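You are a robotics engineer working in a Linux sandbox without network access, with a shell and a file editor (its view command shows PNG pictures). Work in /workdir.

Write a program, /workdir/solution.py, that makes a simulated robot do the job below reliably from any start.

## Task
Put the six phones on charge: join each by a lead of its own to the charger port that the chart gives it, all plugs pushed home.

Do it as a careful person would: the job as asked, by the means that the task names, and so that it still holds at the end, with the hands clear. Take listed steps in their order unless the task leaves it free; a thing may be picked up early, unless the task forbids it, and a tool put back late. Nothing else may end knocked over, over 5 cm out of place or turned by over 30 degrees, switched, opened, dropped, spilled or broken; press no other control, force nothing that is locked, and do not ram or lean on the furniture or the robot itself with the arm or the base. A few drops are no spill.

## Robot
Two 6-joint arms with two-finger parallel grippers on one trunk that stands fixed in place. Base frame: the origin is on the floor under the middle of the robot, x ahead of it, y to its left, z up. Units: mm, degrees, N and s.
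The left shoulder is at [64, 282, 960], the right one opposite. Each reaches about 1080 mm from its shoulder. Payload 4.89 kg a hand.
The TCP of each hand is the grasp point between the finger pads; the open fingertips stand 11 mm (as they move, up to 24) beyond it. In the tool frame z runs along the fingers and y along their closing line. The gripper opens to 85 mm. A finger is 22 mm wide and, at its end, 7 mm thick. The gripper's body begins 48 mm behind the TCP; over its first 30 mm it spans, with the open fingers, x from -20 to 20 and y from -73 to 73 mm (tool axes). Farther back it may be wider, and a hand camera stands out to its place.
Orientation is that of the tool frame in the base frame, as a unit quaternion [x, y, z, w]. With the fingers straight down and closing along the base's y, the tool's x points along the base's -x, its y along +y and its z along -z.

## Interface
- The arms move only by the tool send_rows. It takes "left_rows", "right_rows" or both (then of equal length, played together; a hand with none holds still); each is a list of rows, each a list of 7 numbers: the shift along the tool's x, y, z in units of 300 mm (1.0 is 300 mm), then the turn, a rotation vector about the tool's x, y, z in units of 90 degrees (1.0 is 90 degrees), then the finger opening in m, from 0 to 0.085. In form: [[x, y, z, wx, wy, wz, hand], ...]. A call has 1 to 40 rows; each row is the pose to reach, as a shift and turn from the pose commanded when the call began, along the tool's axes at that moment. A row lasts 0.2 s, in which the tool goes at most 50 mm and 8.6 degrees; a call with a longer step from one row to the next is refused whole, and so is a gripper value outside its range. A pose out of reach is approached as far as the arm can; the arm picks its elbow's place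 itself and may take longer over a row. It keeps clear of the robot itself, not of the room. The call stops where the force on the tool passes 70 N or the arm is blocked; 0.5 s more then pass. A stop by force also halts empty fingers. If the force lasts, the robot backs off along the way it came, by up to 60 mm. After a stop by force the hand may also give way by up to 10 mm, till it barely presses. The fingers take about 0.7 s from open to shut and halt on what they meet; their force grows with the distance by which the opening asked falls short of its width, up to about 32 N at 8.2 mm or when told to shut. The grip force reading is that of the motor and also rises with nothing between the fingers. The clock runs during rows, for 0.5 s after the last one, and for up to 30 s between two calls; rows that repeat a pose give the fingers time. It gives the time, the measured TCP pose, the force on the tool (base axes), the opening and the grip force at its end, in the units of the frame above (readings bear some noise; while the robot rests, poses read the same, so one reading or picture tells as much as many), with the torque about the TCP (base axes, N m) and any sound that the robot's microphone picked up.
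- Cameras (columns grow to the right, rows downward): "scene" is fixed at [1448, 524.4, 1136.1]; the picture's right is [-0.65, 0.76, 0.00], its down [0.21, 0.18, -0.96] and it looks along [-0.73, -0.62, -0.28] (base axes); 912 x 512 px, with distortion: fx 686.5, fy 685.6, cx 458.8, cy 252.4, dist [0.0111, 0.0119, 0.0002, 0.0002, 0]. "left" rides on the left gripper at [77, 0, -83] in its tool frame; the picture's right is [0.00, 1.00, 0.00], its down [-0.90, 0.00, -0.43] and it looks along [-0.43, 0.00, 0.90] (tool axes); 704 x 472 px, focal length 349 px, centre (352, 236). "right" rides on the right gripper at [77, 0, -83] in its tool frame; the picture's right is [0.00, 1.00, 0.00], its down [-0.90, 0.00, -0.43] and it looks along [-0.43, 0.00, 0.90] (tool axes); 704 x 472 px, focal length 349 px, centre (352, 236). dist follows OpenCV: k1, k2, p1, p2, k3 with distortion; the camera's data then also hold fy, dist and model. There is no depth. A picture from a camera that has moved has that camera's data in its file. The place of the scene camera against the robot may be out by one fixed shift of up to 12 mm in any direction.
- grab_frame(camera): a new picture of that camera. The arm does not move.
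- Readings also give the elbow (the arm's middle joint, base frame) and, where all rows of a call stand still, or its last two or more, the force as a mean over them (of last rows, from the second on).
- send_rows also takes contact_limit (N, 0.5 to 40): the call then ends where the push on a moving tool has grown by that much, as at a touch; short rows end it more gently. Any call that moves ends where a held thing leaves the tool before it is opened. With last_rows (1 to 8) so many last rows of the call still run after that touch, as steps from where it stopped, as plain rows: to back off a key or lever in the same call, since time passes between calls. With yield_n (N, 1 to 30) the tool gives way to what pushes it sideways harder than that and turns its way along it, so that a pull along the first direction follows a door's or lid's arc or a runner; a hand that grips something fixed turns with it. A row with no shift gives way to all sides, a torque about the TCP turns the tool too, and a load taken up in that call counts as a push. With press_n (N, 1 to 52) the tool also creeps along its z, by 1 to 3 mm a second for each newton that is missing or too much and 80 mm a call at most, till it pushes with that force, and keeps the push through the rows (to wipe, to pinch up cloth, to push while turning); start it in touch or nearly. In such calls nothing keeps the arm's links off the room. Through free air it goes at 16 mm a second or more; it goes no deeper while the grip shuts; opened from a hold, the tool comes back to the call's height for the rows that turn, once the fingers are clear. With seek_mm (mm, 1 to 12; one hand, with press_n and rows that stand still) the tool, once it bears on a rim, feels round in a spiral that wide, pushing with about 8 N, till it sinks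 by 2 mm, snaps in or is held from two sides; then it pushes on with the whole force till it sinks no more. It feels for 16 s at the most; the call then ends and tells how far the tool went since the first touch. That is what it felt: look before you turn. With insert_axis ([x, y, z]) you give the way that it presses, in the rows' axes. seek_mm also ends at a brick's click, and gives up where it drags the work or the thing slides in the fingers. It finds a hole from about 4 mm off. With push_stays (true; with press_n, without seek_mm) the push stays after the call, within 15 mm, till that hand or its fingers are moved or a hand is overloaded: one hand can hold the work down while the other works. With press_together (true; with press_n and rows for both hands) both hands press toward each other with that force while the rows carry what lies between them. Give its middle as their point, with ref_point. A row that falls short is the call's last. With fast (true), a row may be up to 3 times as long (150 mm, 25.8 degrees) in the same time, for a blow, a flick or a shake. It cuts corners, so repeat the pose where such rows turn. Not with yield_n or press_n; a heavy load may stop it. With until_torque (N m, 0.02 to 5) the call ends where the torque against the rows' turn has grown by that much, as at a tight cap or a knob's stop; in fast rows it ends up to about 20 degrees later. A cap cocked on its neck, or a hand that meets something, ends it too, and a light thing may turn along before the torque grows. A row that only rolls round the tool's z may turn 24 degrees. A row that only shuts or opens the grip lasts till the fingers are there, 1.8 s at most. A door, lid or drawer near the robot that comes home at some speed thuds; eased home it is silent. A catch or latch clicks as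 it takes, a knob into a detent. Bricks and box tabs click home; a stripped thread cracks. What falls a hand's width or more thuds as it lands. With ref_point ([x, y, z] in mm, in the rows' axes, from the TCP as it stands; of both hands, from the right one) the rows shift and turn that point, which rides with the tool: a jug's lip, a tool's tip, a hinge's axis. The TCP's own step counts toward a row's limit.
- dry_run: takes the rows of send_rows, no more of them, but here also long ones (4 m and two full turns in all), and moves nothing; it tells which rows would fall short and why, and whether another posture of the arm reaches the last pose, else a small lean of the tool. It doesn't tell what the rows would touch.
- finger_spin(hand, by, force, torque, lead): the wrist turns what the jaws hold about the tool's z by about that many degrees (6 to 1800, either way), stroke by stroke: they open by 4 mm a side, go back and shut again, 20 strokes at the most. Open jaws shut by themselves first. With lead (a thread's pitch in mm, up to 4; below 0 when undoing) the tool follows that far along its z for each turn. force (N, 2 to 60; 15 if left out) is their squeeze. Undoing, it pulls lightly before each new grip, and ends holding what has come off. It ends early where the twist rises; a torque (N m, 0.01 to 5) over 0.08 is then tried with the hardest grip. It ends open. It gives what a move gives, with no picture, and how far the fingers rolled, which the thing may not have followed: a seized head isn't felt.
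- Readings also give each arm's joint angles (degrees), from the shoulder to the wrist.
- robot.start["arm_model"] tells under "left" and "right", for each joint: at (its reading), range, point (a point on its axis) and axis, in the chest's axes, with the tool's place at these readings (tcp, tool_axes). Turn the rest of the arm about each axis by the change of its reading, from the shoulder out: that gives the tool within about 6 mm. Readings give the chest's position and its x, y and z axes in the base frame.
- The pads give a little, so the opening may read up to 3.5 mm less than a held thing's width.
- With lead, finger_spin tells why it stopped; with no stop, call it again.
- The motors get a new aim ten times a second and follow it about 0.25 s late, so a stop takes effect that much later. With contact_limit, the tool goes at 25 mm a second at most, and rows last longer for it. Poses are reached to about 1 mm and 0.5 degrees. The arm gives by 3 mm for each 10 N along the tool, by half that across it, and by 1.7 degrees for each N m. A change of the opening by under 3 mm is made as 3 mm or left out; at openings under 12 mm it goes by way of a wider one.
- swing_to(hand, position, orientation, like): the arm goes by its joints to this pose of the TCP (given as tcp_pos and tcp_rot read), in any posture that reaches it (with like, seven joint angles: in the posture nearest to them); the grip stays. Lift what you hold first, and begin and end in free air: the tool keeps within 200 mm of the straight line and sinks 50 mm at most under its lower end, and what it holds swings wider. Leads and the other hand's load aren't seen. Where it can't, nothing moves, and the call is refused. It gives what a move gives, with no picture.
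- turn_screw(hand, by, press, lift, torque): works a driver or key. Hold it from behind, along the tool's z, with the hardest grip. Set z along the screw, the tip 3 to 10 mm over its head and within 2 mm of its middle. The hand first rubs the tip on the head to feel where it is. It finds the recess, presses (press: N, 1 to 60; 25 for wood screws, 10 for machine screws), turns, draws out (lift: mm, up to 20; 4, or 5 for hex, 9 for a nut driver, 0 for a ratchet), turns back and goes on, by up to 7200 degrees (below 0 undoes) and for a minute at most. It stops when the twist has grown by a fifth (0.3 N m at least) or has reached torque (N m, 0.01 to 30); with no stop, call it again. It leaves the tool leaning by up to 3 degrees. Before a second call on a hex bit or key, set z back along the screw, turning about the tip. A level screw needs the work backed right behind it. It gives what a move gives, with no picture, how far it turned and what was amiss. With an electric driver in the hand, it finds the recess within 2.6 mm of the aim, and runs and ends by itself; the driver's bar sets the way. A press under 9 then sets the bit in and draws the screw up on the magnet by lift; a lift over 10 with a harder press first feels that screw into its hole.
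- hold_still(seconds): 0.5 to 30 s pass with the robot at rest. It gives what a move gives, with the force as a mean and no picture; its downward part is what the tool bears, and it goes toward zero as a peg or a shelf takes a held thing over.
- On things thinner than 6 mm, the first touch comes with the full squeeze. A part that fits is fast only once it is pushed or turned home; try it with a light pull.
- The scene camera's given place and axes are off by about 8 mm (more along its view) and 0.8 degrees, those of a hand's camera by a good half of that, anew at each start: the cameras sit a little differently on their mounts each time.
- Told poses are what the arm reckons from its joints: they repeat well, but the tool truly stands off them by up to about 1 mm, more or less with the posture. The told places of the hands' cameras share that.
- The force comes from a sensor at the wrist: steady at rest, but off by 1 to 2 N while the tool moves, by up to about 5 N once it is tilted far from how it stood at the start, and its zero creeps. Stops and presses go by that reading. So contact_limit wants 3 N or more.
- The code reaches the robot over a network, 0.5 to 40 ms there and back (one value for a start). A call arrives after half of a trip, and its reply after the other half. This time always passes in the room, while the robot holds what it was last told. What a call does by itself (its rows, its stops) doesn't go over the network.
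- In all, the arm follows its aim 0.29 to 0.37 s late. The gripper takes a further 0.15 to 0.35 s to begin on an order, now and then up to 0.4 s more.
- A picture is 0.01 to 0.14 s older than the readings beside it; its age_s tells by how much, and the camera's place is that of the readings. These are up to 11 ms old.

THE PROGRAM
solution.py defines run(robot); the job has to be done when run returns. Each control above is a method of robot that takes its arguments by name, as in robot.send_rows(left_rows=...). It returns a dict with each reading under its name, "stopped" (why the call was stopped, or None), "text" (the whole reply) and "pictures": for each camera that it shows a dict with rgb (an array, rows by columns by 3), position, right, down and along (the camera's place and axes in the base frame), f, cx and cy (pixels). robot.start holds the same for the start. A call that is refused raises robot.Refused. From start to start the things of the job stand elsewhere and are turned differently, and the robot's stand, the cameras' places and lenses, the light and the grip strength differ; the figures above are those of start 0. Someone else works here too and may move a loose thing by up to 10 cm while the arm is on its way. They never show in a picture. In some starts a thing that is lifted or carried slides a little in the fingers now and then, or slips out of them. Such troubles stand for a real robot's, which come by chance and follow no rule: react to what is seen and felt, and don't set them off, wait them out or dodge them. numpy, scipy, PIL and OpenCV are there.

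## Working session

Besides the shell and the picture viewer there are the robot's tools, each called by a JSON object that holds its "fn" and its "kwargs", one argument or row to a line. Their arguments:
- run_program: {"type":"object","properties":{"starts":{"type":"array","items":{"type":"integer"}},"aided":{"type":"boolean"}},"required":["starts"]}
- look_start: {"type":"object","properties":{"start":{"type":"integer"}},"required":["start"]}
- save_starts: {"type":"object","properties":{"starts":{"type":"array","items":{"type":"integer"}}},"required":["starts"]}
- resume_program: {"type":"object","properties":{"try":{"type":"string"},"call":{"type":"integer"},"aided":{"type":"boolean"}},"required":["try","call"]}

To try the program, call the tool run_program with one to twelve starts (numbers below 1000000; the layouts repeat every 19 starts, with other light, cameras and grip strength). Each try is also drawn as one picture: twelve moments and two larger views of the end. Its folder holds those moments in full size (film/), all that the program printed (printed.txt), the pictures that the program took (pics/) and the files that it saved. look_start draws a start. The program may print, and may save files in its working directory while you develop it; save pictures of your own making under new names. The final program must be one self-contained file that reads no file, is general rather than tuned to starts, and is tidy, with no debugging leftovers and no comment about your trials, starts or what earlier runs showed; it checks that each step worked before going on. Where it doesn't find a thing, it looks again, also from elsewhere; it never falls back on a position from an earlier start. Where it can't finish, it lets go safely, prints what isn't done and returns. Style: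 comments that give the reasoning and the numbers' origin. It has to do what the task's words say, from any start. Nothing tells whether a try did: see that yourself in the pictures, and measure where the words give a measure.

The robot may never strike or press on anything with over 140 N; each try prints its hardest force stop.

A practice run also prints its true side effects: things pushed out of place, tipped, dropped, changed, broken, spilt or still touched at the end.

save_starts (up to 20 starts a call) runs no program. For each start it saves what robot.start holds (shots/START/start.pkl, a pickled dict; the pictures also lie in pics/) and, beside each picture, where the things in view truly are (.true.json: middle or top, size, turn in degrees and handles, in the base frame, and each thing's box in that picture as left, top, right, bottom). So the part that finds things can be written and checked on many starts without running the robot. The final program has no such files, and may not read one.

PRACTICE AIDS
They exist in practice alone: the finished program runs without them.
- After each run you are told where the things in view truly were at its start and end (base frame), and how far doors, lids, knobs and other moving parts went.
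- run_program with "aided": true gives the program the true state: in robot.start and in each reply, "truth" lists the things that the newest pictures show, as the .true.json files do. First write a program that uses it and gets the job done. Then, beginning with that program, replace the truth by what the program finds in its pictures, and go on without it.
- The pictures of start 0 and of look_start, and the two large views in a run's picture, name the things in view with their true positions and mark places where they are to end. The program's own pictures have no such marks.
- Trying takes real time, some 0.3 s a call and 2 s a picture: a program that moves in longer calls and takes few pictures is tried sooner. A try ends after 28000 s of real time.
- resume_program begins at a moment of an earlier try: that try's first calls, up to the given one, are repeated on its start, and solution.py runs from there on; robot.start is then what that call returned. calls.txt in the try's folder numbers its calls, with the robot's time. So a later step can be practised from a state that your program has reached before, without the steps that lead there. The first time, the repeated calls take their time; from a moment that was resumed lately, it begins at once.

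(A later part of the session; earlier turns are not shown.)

{"fn": "run_program", "kwargs": {
  "starts": [224,219,212,221,210,211,213,214,215,218,220,223],
  "aided": true
}}

```text
start 224: the program ran to its end; ended at 799 s after 418 calls; force stops 0; side effects: none; picture: runs/038_start224/film.png
truly, at the start (base frame, mm): white charging lead middle [964.0, 153.0, 742.0]; wide white plug middle [1011.0, 50.0, 744.0], turned -166.0 degrees; small white plug middle [974.0, 41.0, 743.0], turned -166.0 degrees; black charging lead middle [856.0, 134.0, 743.0]; wide black plug middle [908.0, 33.0, 744.0], turned -163.0 degrees; small black plug middle [872.0, 23.0, 743.0], turned -166.0 degrees; white charging lead middle [853.0, 73.0, 744.0]; wide white plug middle [874.0, -37.0, 744.0], turned 177.0 degrees; small white plug middle [836.0, -34.0, 743.0], turned 177.0 degrees; black charging lead middle [805.0, 103.0, 743.0]; wide black plug middle [792.0, -9.0, 744.0], turned 164.0 degrees; small black plug middle [755.0, 1.0, 743.0], turned 164.0 degrees; white charging lead middle [668.0, 97.0, 742.0]; wide white plug middle [696.0, -12.0, 744.0], turned -175.0 degrees; small white plug middle [659.0, -15.0, 743.0], turned -175.0 degrees; black charging lead middle [605.0, 66.0, 742.0]
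truly, at the end (base frame, mm): white charging lead middle [874.0, -9.0, 760.0]; wide white plug middle [915.0, -71.0, 766.0], turned 180.0 degrees; small white plug middle [912.0, -118.0, 809.0], turned -180.0 degrees; black charging lead middle [912.0, -17.0, 773.0]; wide black plug middle [819.0, -71.0, 766.0], turned 180.0 degrees; small black plug middle [989.0, -118.0, 809.0], turned -180.0 degrees; white charging lead middle [801.0, -6.0, 762.0]; wide white plug middle [867.0, -71.0, 766.0], turned 180.0 degrees; small white plug middle [757.0, -118.0, 809.0], turned 179.0 degrees; black charging lead middle [842.0, -22.0, 770.0]; wide black plug middle [771.0, -71.0, 766.0], turned 180.0 degrees; small black plug middle [833.0, -118.0, 809.0], turned -180.0 degrees; white charging lead middle [645.0, -3.0, 766.0]; wide white plug middle [675.0, -71.0, 766.0], turned 180.0 degrees; small white plug middle [678.0, -118.0, 809.0], turned 180.0 degrees; black charging lead middle [637.0, 5.0, 767.0]
Not done: [] troubles 0 []

start 219: the program ran to its end; ended at 942 s after 532 calls; force stops 0; side effects: none; picture: runs/038_start219/film.png
truly, at the start (base frame, mm): white charging lead middle [993.0, 88.0, 742.0]; wide white plug middle [1015.0, -23.0, 744.0], turned -178.0 degrees; small white plug middle [977.0, -24.0, 743.0], turned -178.0 degrees; black charging lead middle [880.0, 69.0, 742.0]; wide black plug middle [927.0, -34.0, 744.0], turned -165.0 degrees; small black plug middle [890.0, -43.0, 743.0], turned -165.0 degrees; white charging lead middle [818.0, 110.0, 742.0]; wide white plug middle [845.0, 0.0, 744.0], turned -176.0 degrees; small white plug middle [807.0, -2.0, 743.0], turned -176.0 degrees; black charging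 lead middle [741.0, 76.0, 743.0]; wide black plug middle [775.0, -32.0, 744.0], turned -172.0 degrees; small black plug middle [737.0, -36.0, 743.0], turned -174.0 degrees; white charging lead middle [701.0, 139.0, 742.0]; wide white plug middle [706.0, 30.0, 744.0], turned 170.0 degrees; small white plug middle [673.0, 27.0, 743.0], turned 172.0 degrees; black charging lead middle [596.0, 26.0, 742.0]
truly, at the end (base frame, mm): white charging lead middle [882.0, 1.0, 767.0]; wide white plug middle [915.0, -70.0, 766.0], turned 180.0 degrees; small white plug middle [912.0, -118.0, 809.0], turned 178.0 degrees; black charging lead middle [897.0, -23.0, 776.0]; wide black plug middle [819.0, -71.0, 766.0], turned 180.0 degrees; small black plug middle [990.0, -118.0, 809.0], turned -180.0 degrees; white charging lead middle [797.0, -5.0, 762.0]; wide white plug middle [867.0, -71.0, 766.0], turned -180.0 degrees; small white plug middle [756.0, -118.0, 809.0], turned 180.0 degrees; black charging lead middle [783.0, -1.0, 767.0]; wide black plug middle [771.0, -70.0, 766.0], turned 179.0 degrees; small black plug middle [833.0, -118.0, 809.0], turned -180.0 degrees; white charging lead middle [693.0, -1.0, 768.0]; wide white plug middle [675.0, -70.0, 766.0], turned 180.0 degrees; small white plug middle [678.0, -118.0, 809.0], turned 180.0 degrees; black charging lead middle [641.0, 6.0, 768.0]
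Not done: [] troubles 1 []

start 212: the program ran to its end; ended at 708 s after 378 calls; force stops 0; side effects: none; picture: runs/038_start212/film.png
truly, at the start (base frame, mm): white charging lead middle [967.0, 76.0, 743.0]; wide white plug middle [1035.0, -13.0, 744.0], turned -155.0 degrees; small white plug middle [1001.0, -32.0, 743.0], turned -153.0 degrees; black charging lead middle [953.0, 125.0, 743.0]; wide black plug middle [927.0, 4.0, 744.0], turned 158.0 degrees; small black plug middle [891.0, 45.0, 743.0], turned 167.0 degrees; white charging lead middle [830.0, 113.0, 742.0]; wide white plug middle [845.0, 1.0, 744.0], turned 178.0 degrees; small white plug middle [807.0, 3.0, 743.0], turned 178.0 degrees; black charging lead middle [737.0, 84.0, 742.0]; wide black plug middle [773.0, -23.0, 744.0], turned -171.0 degrees; small black plug middle [736.0, -28.0, 743.0], turned -171.0 degrees; white charging lead middle [669.0, 100.0, 742.0]; wide white plug middle [700.0, -8.0, 744.0], turned -174.0 degrees; small white plug middle [662.0, -12.0, 743.0], turned -174.0 degrees; black charging lead middle [570.0, 140.0, 741.0]
truly, at the end (base frame, mm): white charging lead middle [915.0, 5.0, 763.0]; wide white plug middle [915.0, -71.0, 766.0], turned 180.0 degrees; small white plug middle [911.0, -118.0, 809.0], turned -180.0 degrees; black charging lead middle [913.0, -17.0, 770.0]; wide black plug middle [819.0, -71.0, 766.0], turned 180.0 degrees; small black plug middle [990.0, -118.0, 809.0], turned 180.0 degrees; white charging lead middle [801.0, -6.0, 765.0]; wide white plug middle [867.0, -70.0, 766.0], turned 180.0 degrees; small white plug middle [756.0, -118.0, 809.0], turned 180.0 degrees; black charging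 lead middle [836.0, -5.0, 768.0]; wide black plug middle [771.0, -71.0, 766.0], turned 180.0 degrees; small black plug middle [833.0, -118.0, 809.0], turned -180.0 degrees; white charging lead middle [628.0, -12.0, 769.0]; wide white plug middle [675.0, -71.0, 766.0], turned 180.0 degrees; small white plug middle [678.0, -118.0, 809.0], turned 180.0 degrees; black charging lead middle [640.0, 5.0, 766.0]
Not done: [] troubles 1 []

start 221: the program ran to its end; ended at 697 s after 371 calls; force stops 0; side effects: none; picture: runs/038_start221/film.png
truly, at the start (base frame, mm): white charging lead middle [937.0, 119.0, 742.0]; wide white plug middle [1008.0, 32.0, 744.0], turned -150.0 degrees; small white plug middle [975.0, 13.0, 743.0], turned -150.0 degrees; black charging lead middle [870.0, 96.0, 742.0]; wide black plug middle [924.0, -3.0, 744.0], turned -155.0 degrees; small black plug middle [890.0, -15.0, 743.0], turned -165.0 degrees; white charging lead middle [796.0, 128.0, 742.0]; wide white plug middle [830.0, 21.0, 744.0], turned -171.0 degrees; small white plug middle [793.0, 16.0, 743.0], turned -177.0 degrees; black charging lead middle [749.0, 69.0, 742.0]; wide black plug middle [776.0, -40.0, 744.0], turned -176.0 degrees; small black plug middle [738.0, -43.0, 743.0], turned -176.0 degrees; white charging lead middle [650.0, 104.0, 742.0]; wide white plug middle [702.0, 4.0, 744.0], turned -162.0 degrees; small white plug middle [665.0, -7.0, 743.0], turned -162.0 degrees; black charging lead middle [593.0, 100.0, 742.0]
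truly, at the end (base frame, mm): white charging lead middle [878.0, -1.0, 768.0]; wide white plug middle [915.0, -70.0, 766.0], turned 180.0 degrees; small white plug middle [911.0, -118.0, 809.0], turned 179.0 degrees; black charging lead middle [897.0, -25.0, 778.0]; wide black plug middle [819.0, -71.0, 766.0], turned 180.0 degrees; small black plug middle [990.0, -118.0, 809.0], turned -180.0 degrees; white charging lead middle [800.0, -7.0, 764.0]; wide white plug middle [867.0, -70.0, 766.0], turned 180.0 degrees; small white plug middle [757.0, -118.0, 809.0], turned 179.0 degrees; black charging lead middle [776.0, -3.0, 769.0]; wide black plug middle [771.0, -71.0, 766.0], turned 180.0 degrees; small black plug middle [833.0, -118.0, 809.0], turned -180.0 degrees; white charging lead middle [646.0, -2.0, 766.0]; wide white plug middle [675.0, -71.0, 766.0], turned 180.0 degrees; small white plug middle [678.0, -118.0, 809.0], turned 180.0 degrees; black charging lead middle [638.0, 5.0, 767.0]
Not done: [] troubles 0 []

start 210: the program ran to its end; ended at 714 s after 372 calls; force stops 0; side effects: none; picture: runs/038_start210/film.png
truly, at the start (base frame, mm): white charging lead middle [968.0, 90.0, 743.0]; wide white plug middle [1025.0, -8.0, 744.0], turned -162.0 degrees; small white plug middle [982.0, -22.0, 743.0], turned -164.0 degrees; black charging lead middle [977.0, 25.0, 743.0]; wide black plug middle [981.0, -89.0, 744.0], turned 170.0 degrees; small black plug middle [944.0, -81.0, 743.0], turned 179.0 degrees; white charging lead middle [866.0, 73.0, 743.0]; wide white plug middle [854.0, -34.0, 744.0], turned 161.0 degrees; small white plug middle [809.0, -30.0, 743.0], turned 152.0 degrees; black charging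 lead middle [838.0, 22.0, 742.0]; wide black plug middle [798.0, -77.0, 744.0], turned 147.0 degrees; small black plug middle [761.0, -66.0, 743.0], turned 151.0 degrees; white charging lead middle [689.0, 49.0, 742.0]; wide white plug middle [719.0, -60.0, 744.0], turned -174.0 degrees; small white plug middle [681.0, -63.0, 743.0], turned -174.0 degrees; black charging lead middle [613.0, 19.0, 742.0]
truly, at the end (base frame, mm): white charging lead middle [913.0, -51.0, 779.0]; wide white plug middle [915.0, -120.0, 766.0], turned 180.0 degrees; small white plug middle [911.0, -168.0, 809.0], turned -180.0 degrees; black charging lead middle [908.0, -62.0, 779.0]; wide black plug middle [819.0, -120.0, 767.0], turned 179.0 degrees; small black plug middle [989.0, -168.0, 809.0], turned -180.0 degrees; white charging lead middle [808.0, -63.0, 761.0]; wide white plug middle [867.0, -120.0, 766.0], turned 180.0 degrees; small white plug middle [757.0, -168.0, 809.0], turned 179.0 degrees; black charging lead middle [822.0, -56.0, 771.0]; wide black plug middle [771.0, -121.0, 766.0], turned -180.0 degrees; small black plug middle [834.0, -168.0, 809.0], turned -180.0 degrees; white charging lead middle [645.0, -53.0, 766.0]; wide white plug middle [675.0, -121.0, 766.0], turned 180.0 degrees; small white plug middle [678.0, -168.0, 809.0], turned 180.0 degrees; black charging lead middle [637.0, -45.0, 767.0]
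Not done: [] troubles 2 []

start 211: the program ran to its end; ended at 667 s after 365 calls; force stops 0; side effects: none; picture: runs/038_start211/film.png
truly, at the start (base frame, mm): white charging lead middle [1011.0, 48.0, 742.0]; wide white plug middle [1017.0, -64.0, 744.0], turned 173.0 degrees; small white plug middle [980.0, -60.0, 743.0], turned 173.0 degrees; black charging lead middle [830.0, 67.0, 742.0]; wide black plug middle [912.0, -10.0, 744.0], turned -143.0 degrees; small black plug middle [882.0, -33.0, 743.0], turned -143.0 degrees; white charging lead middle [857.0, 26.0, 745.0]; wide white plug middle [862.0, -85.0, 744.0], turned 173.0 degrees; small white plug middle [824.0, -80.0, 743.0], turned 173.0 degrees; black charging lead middle [778.0, 78.0, 743.0]; wide black plug middle [772.0, -35.0, 744.0], turned 168.0 degrees; small black plug middle [735.0, -27.0, 743.0], turned 168.0 degrees; white charging lead middle [681.0, 23.0, 742.0]; wide white plug middle [706.0, -87.0, 744.0], turned -177.0 degrees; small white plug middle [668.0, -89.0, 743.0], turned -177.0 degrees; black charging lead middle [592.0, 49.0, 742.0]
truly, at the end (base frame, mm): white charging lead middle [879.0, -54.0, 768.0]; wide white plug middle [915.0, -121.0, 766.0], turned 180.0 degrees; small white plug middle [911.0, -168.0, 809.0], turned 180.0 degrees; black charging lead middle [916.0, -66.0, 772.0]; wide black plug middle [819.0, -121.0, 766.0], turned 180.0 degrees; small black plug middle [989.0, -168.0, 809.0], turned -180.0 degrees; white charging lead middle [813.0, -53.0, 768.0]; wide white plug middle [867.0, -120.0, 766.0], turned 180.0 degrees; small white plug middle [757.0, -168.0, 809.0], turned 179.0 degrees; black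 charging lead middle [832.0, -51.0, 772.0]; wide black plug middle [771.0, -121.0, 766.0], turned -180.0 degrees; small black plug middle [833.0, -168.0, 809.0], turned -180.0 degrees; white charging lead middle [646.0, -52.0, 766.0]; wide white plug middle [675.0, -121.0, 766.0], turned 180.0 degrees; small white plug middle [678.0, -168.0, 809.0], turned 180.0 degrees; black charging lead middle [637.0, -45.0, 768.0]
Not done: [] troubles 0 []

start 213: the program ran to its end; ended at 646 s after 347 calls; force stops 0; side effects: none; picture: runs/038_start213/film.png
truly, at the start (base frame, mm): white charging lead middle [1032.0, -73.0, 742.0]; wide white plug middle [1059.0, -183.0, 744.0], turned -176.0 degrees; small white plug middle [1021.0, -185.0, 743.0], turned -176.0 degrees; black charging lead middle [953.0, 16.0, 742.0]; wide black plug middle [909.0, -88.0, 744.0], turned 147.0 degrees; small black plug middle [877.0, -67.0, 743.0], turned 147.0 degrees; white charging lead middle [805.0, -17.0, 742.0]; wide white plug middle [847.0, -119.0, 744.0], turned -171.0 degrees; small white plug middle [814.0, -132.0, 743.0], turned -172.0 degrees; black charging lead middle [763.0, -13.0, 743.0]; wide black plug middle [767.0, -127.0, 744.0], turned 178.0 degrees; small black plug middle [732.0, -118.0, 743.0], turned 169.0 degrees; white charging lead middle [688.0, -25.0, 742.0]; wide white plug middle [690.0, -138.0, 744.0], turned 172.0 degrees; small white plug middle [653.0, -132.0, 743.0], turned 172.0 degrees; black charging lead middle [563.0, 26.0, 742.0]
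truly, at the end (base frame, mm): white charging lead middle [917.0, -94.0, 767.0]; wide white plug middle [915.0, -171.0, 766.0], turned 180.0 degrees; small white plug middle [912.0, -218.0, 809.0], turned 179.0 degrees; black charging lead middle [909.0, -117.0, 773.0]; wide black plug middle [819.0, -171.0, 766.0], turned 180.0 degrees; small black plug middle [990.0, -218.0, 809.0], turned -180.0 degrees; white charging lead middle [803.0, -105.0, 766.0]; wide white plug middle [867.0, -171.0, 766.0], turned 180.0 degrees; small white plug middle [757.0, -218.0, 809.0], turned 179.0 degrees; black charging lead middle [835.0, -104.0, 769.0]; wide black plug middle [771.0, -171.0, 766.0], turned -180.0 degrees; small black plug middle [833.0, -218.0, 809.0], turned -180.0 degrees; white charging lead middle [623.0, -119.0, 769.0]; wide white plug middle [675.0, -171.0, 766.0], turned 180.0 degrees; small white plug middle [678.0, -218.0, 809.0], turned 180.0 degrees; black charging lead middle [641.0, -95.0, 765.0]
Not done: [] troubles 0 []

start 214: the program ran to its end; ended at 689 s after 364 calls; force stops 0; side effects: none; picture: runs/038_start214/film.png
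truly, at the start (base frame, mm): white charging lead middle [947.0, 153.0, 742.0]; wide white plug middle [958.0, 41.0, 744.0], turned 176.0 degrees; small white plug middle [920.0, 44.0, 743.0], turned 176.0 degrees; black charging lead middle [876.0, 76.0, 746.0]; wide black plug middle [937.0, -16.0, 744.0], turned -156.0 degrees; small black plug middle [903.0, -31.0, 743.0], turned -156.0 degrees; white charging lead middle [869.0, 92.0, 742.0]; wide white plug middle [863.0, -20.0, 744.0], turned 167.0 degrees; small white plug middle [826.0, -12.0, 743.0], turned 167.0 degrees; black charging lead middle [742.0, 102.0, 743.0]; wide black plug middle [777.0, -10.0, 744.0], turned -167.0 degrees; small black plug middle [739.0, -4.0, 743.0], turned -168.0 degrees; white charging lead middle [690.0, 122.0, 742.0]; wide white plug middle [691.0, 19.0, 744.0], turned 164.0 degrees; small white plug middle [657.0, 6.0, 743.0], turned 172.0 degrees; black charging lead middle [607.0, 77.0, 742.0]
truly, at the end (base frame, mm): white charging lead middle [895.0, 3.0, 764.0]; wide white plug middle [915.0, -71.0, 766.0], turned 180.0 degrees; small white plug middle [912.0, -118.0, 809.0], turned 179.0 degrees; black charging lead middle [905.0, -25.0, 773.0]; wide black plug middle [819.0, -71.0, 766.0], turned 180.0 degrees; small black plug middle [989.0, -118.0, 809.0], turned -180.0 degrees; white charging lead middle [796.0, -6.0, 763.0]; wide white plug middle [867.0, -70.0, 766.0], turned -180.0 degrees; small white plug middle [757.0, -118.0, 809.0], turned 179.0 degrees; black charging lead middle [759.0, -19.0, 766.0]; wide black plug middle [771.0, -71.0, 766.0], turned 180.0 degrees; small black plug middle [833.0, -118.0, 809.0], turned -180.0 degrees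; white charging lead middle [693.0, -48.0, 765.0]; wide white plug middle [675.0, -71.0, 766.0], turned -180.0 degrees; small white plug middle [679.0, -118.0, 809.0], turned -179.0 degrees; black charging lead middle [640.0, 6.0, 767.0]
Not done: [] troubles 0 []

start 215: the program ran to its end; ended at 639 s after 351 calls; force stops 0; side effects: none; picture: runs/038_start215/film.png
truly, at the start (base frame, mm): white charging lead middle [935.0, 124.0, 741.0]; wide white plug middle [956.0, 13.0, 744.0], turned -179.0 degrees; small white plug middle [918.0, 13.0, 743.0], turned -179.0 degrees; black charging lead middle [939.0, 30.0, 743.0]; wide black plug middle [946.0, -81.0, 744.0], turned 176.0 degrees; small black plug middle [908.0, -78.0, 743.0], turned 176.0 degrees; white charging lead middle [827.0, 74.0, 742.0]; wide white plug middle [836.0, -39.0, 744.0], turned 175.0 degrees; small white plug middle [798.0, -35.0, 743.0], turned 175.0 degrees; black charging lead middle [752.0, 21.0, 742.0]; wide black plug middle [782.0, -88.0, 744.0], turned -175.0 degrees; small black plug middle [744.0, -91.0, 743.0], turned -175.0 degrees; white charging lead middle [667.0, 73.0, 742.0]; wide white plug middle [713.0, -33.0, 744.0], turned -164.0 degrees; small white plug middle [674.0, -36.0, 743.0], turned -169.0 degrees; black charging lead middle [603.0, 123.0, 742.0]
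truly, at the end (base frame, mm): white charging lead middle [871.0, -62.0, 761.0]; wide white plug middle [915.0, -120.0, 766.0], turned 180.0 degrees; small white plug middle [911.0, -168.0, 809.0], turned -180.0 degrees; black charging lead middle [917.0, -69.0, 769.0]; wide black plug middle [819.0, -121.0, 766.0], turned 180.0 degrees; small black plug middle [990.0, -168.0, 809.0], turned -180.0 degrees; white charging lead middle [795.0, -58.0, 763.0]; wide white plug middle [867.0, -121.0, 766.0], turned -180.0 degrees; small white plug middle [756.0, -168.0, 809.0], turned 180.0 degrees; black charging lead middle [834.0, -54.0, 768.0]; wide black plug middle [771.0, -121.0, 766.0], turned 180.0 degrees; small black plug middle [833.0, -168.0, 809.0], turned -180.0 degrees; white charging lead middle [624.0, -67.0, 765.0]; wide white plug middle [675.0, -121.0, 766.0], turned -180.0 degrees; small white plug middle [677.0, -168.0, 809.0], turned -180.0 degrees; black charging lead middle [640.0, -44.0, 766.0]
Not done: [] troubles 0 []

start 218: the program ran to its end; ended at 875 s after 472 calls; force stops 0; side effects: none; picture: runs/038_start218/film.png
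truly, at the start (base frame, mm): white charging lead middle [1034.0, 58.0, 742.0]; wide white plug middle [1049.0, -54.0, 744.0], turned 178.0 degrees; small white plug middle [1011.0, -53.0, 743.0], turned 178.0 degrees; black charging lead middle [837.0, 131.0, 742.0]; wide black plug middle [874.0, 24.0, 744.0], turned -171.0 degrees; small black plug middle [836.0, 18.0, 743.0], turned -171.0 degrees; white charging lead middle [828.0, 80.0, 743.0]; wide white plug middle [844.0, -30.0, 744.0], turned -178.0 degrees; small white plug middle [806.0, -31.0, 743.0], turned -178.0 degrees; black charging lead middle [750.0, 90.0, 742.0]; wide black plug middle [769.0, -21.0, 744.0], turned -180.0 degrees; small black plug middle [731.0, -21.0, 743.0], turned -180.0 degrees; white charging lead middle [664.0, 137.0, 742.0]; wide white plug middle [701.0, 30.0, 744.0], turned -171.0 degrees; small white plug middle [663.0, 24.0, 743.0], turned -171.0 degrees; black charging lead middle [580.0, 106.0, 742.0]
truly, at the end (base frame, mm): white charging lead middle [863.0, -16.0, 764.0]; wide white plug middle [915.0, -71.0, 766.0], turned 180.0 degrees; small white plug middle [912.0, -118.0, 809.0], turned -180.0 degrees; black charging lead middle [875.0, -29.0, 771.0]; wide black plug middle [819.0, -71.0, 766.0], turned 180.0 degrees; small black plug middle [990.0, -118.0, 809.0], turned -180.0 degrees; white charging lead middle [819.0, -1.0, 766.0]; wide white plug middle [867.0, -70.0, 766.0], turned 180.0 degrees; small white plug middle [757.0, -118.0, 809.0], turned 179.0 degrees; black charging lead middle [835.0, -2.0, 774.0]; wide black plug middle [771.0, -71.0, 766.0], turned 180.0 degrees; small black plug middle [833.0, -118.0, 808.0], turned -180.0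 degrees; white charging lead middle [646.0, -2.0, 766.0]; wide white plug middle [675.0, -71.0, 766.0], turned 180.0 degrees; small white plug middle [678.0, -118.0, 809.0], turned 180.0 degrees; black charging lead middle [637.0, 5.0, 768.0]
Not done: [] troubles 2 []

start 220: the program ran to its end; ended at 683 s after 362 calls; force stops 0; side effects: none; picture: runs/038_start220/film.png
truly, at the start (base frame, mm): white charging lead middle [1010.0, 108.0, 742.0]; wide white plug middle [1016.0, -5.0, 744.0], turned 173.0 degrees; small white plug middle [978.0, 0.0, 743.0], turned 173.0 degrees; black charging lead middle [893.0, 110.0, 743.0]; wide black plug middle [937.0, 5.0, 744.0], turned -167.0 degrees; small black plug middle [900.0, -2.0, 744.0], turned -168.0 degrees; white charging lead middle [865.0, 72.0, 743.0]; wide white plug middle [848.0, -40.0, 744.0], turned 164.0 degrees; small white plug middle [812.0, -27.0, 743.0], turned 163.0 degrees; black charging lead middle [728.0, 114.0, 743.0]; wide black plug middle [768.0, 6.0, 744.0], turned -169.0 degrees; small black plug middle [729.0, 4.0, 743.0], turned -168.0 degrees; white charging lead middle [680.0, 99.0, 743.0]; wide white plug middle [697.0, -12.0, 744.0], turned 179.0 degrees; small white plug middle [658.0, -12.0, 743.0], turned 178.0 degrees; black charging lead middle [581.0, 72.0, 742.0]
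truly, at the end (base frame, mm): white charging lead middle [893.0, 3.0, 764.0]; wide white plug middle [915.0, -71.0, 766.0], turned 180.0 degrees; small white plug middle [912.0, -118.0, 809.0], turned 180.0 degrees; black charging lead middle [900.0, -24.0, 772.0]; wide black plug middle [819.0, -71.0, 766.0], turned 180.0 degrees; small black plug middle [990.0, -118.0, 809.0], turned -180.0 degrees; white charging lead middle [801.0, -5.0, 763.0]; wide white plug middle [867.0, -70.0, 766.0], turned 180.0 degrees; small white plug middle [757.0, -118.0, 809.0], turned 179.0 degrees; black charging lead middle [760.0, -16.0, 766.0]; wide black plug middle [771.0, -71.0, 766.0], turned 180.0 degrees; small black plug middle [833.0, -118.0, 809.0], turned -180.0 degrees; white charging lead middle [659.0, -1.0, 765.0]; wide white plug middle [675.0, -71.0, 766.0], turned 180.0 degrees; small white plug middle [677.0, -118.0, 809.0], turned 180.0 degrees; black charging lead middle [641.0, 6.0, 767.0]
Not done: [] troubles 0 []

start 223: the program ran to its end; ended at 656 s after 349 calls; force stops 0; side effects: none; picture: runs/038_start223/film.png
truly, at the start (base frame, mm): white charging lead middle [1015.0, 115.0, 742.0]; wide white plug middle [1009.0, 2.0, 744.0], turned 167.0 degrees; small white plug middle [972.0, 11.0, 743.0], turned 167.0 degrees; black charging lead middle [898.0, 105.0, 742.0]; wide black plug middle [922.0, -5.0, 744.0], turned -178.0 degrees; small black plug middle [884.0, -7.0, 743.0], turned -178.0 degrees; white charging lead middle [824.0, 78.0, 742.0]; wide white plug middle [844.0, -34.0, 744.0], turned -180.0 degrees; small white plug middle [806.0, -33.0, 743.0], turned -180.0 degrees; black charging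 lead middle [743.0, 68.0, 742.0]; wide black plug middle [770.0, -42.0, 744.0], turned -176.0 degrees; small black plug middle [732.0, -44.0, 743.0], turned -176.0 degrees; white charging lead middle [665.0, 78.0, 742.0]; wide white plug middle [691.0, -32.0, 744.0], turned -176.0 degrees; small white plug middle [653.0, -34.0, 743.0], turned -176.0 degrees; black charging lead middle [583.0, 126.0, 742.0]
truly, at the end (base frame, mm): white charging lead middle [875.0, -4.0, 769.0]; wide white plug middle [915.0, -71.0, 766.0], turned 180.0 degrees; small white plug middle [912.0, -118.0, 809.0], turned 180.0 degrees; black charging lead middle [895.0, -24.0, 778.0]; wide black plug middle [819.0, -71.0, 766.0], turned 180.0 degrees; small black plug middle [990.0, -118.0, 809.0], turned -180.0 degrees; white charging lead middle [803.0, -5.0, 764.0]; wide white plug middle [867.0, -70.0, 766.0], turned 180.0 degrees; small white plug middle [757.0, -118.0, 809.0], turned 178.0 degrees; black charging lead middle [834.0, -4.0, 769.0]; wide black plug middle [771.0, -71.0, 766.0], turned 180.0 degrees; small black plug middle [833.0, -118.0, 809.0], turned -180.0 degrees; white charging lead middle [622.0, -20.0, 770.0]; wide white plug middle [675.0, -71.0, 766.0], turned 180.0 degrees; small white plug middle [678.0, -118.0, 809.0], turned -180.0 degrees; black charging lead middle [640.0, 5.0, 765.0]
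Not done: [] troubles 0 []
```

```bash
cd /workdir; ls runs | tail -30; for s in 224 219 212 221 210 211 213 214 215 218 220 223; do echo "== $s"; awk '/^-- state/{st=$3} /TROUBLE/{print st": "$0}' runs/038_start$s/log.txt | cut -c1-220; grep -c '^-- state' runs/038_start$s/log.txt; tail -3 runs/038_start$s/printed.txt; done
```

```text
035_start151
035_start31
035_start46
035_start51
035_start71
035_start91
036_start1
036_start13
036_start14
036_start7
037_start190
037_start193
037_start198
037_start200
037_start202
037_start205
037_start206
037_start207
038_start210
038_start211
038_start212
038_start213
038_start214
038_start215
038_start218
038_start219
038_start220
038_start221
038_start223
038_start224
== 224
21
Not done: [] troubles 0 []
== 219
403: TROUBLE no free lead is to be seen
23
Not done: [] troubles 1 []
== 212
174: TROUBLE something lies beside the wide plug
19
Not done: [] troubles 1 []
== 221
18
Not done: [] troubles 0 []
== 210
202: TROUBLE something lies beside the wide plug
213: TROUBLE something lies beside the wide plug
18
Not done: [] troubles 2 []
== 211
18
Not done: [] troubles 0 []
== 213
17
Not done: [] troubles 0 []
== 214
18
Not done: [] troubles 0 []
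== 215
16
Not done: [] troubles 0 []
== 218
180: TROUBLE the fingers closed to 0.0 mm on the small plug
198: TROUBLE a cable holds the fingers off the small plug
24
Not done: [] troubles 2 []
== 220
18
Not done: [] troubles 0 []
== 223
17
Not done: [] troubles 0 []
```

```bash
cd /workdir; wc -l src/*.py dev/debug.py; cat dev/build.sh
```

```text
   167 src/10_base.py
   112 src/20_camera.py
   132 src/30_station.py
   101 src/35_chart.py
   333 src/40_plugs.py
   146 src/50_survey.py
   682 src/60_skills.py
   438 src/70_job.py
    66 dev/debug.py
  2177 total
cd /workdir
if [ "$1" = final ]; then cat src/*.py | grep -v '#D$' > solution.py; else cat src/*.py dev/debug.py $1 > solution.py; fi
python -m py_compile solution.py
```

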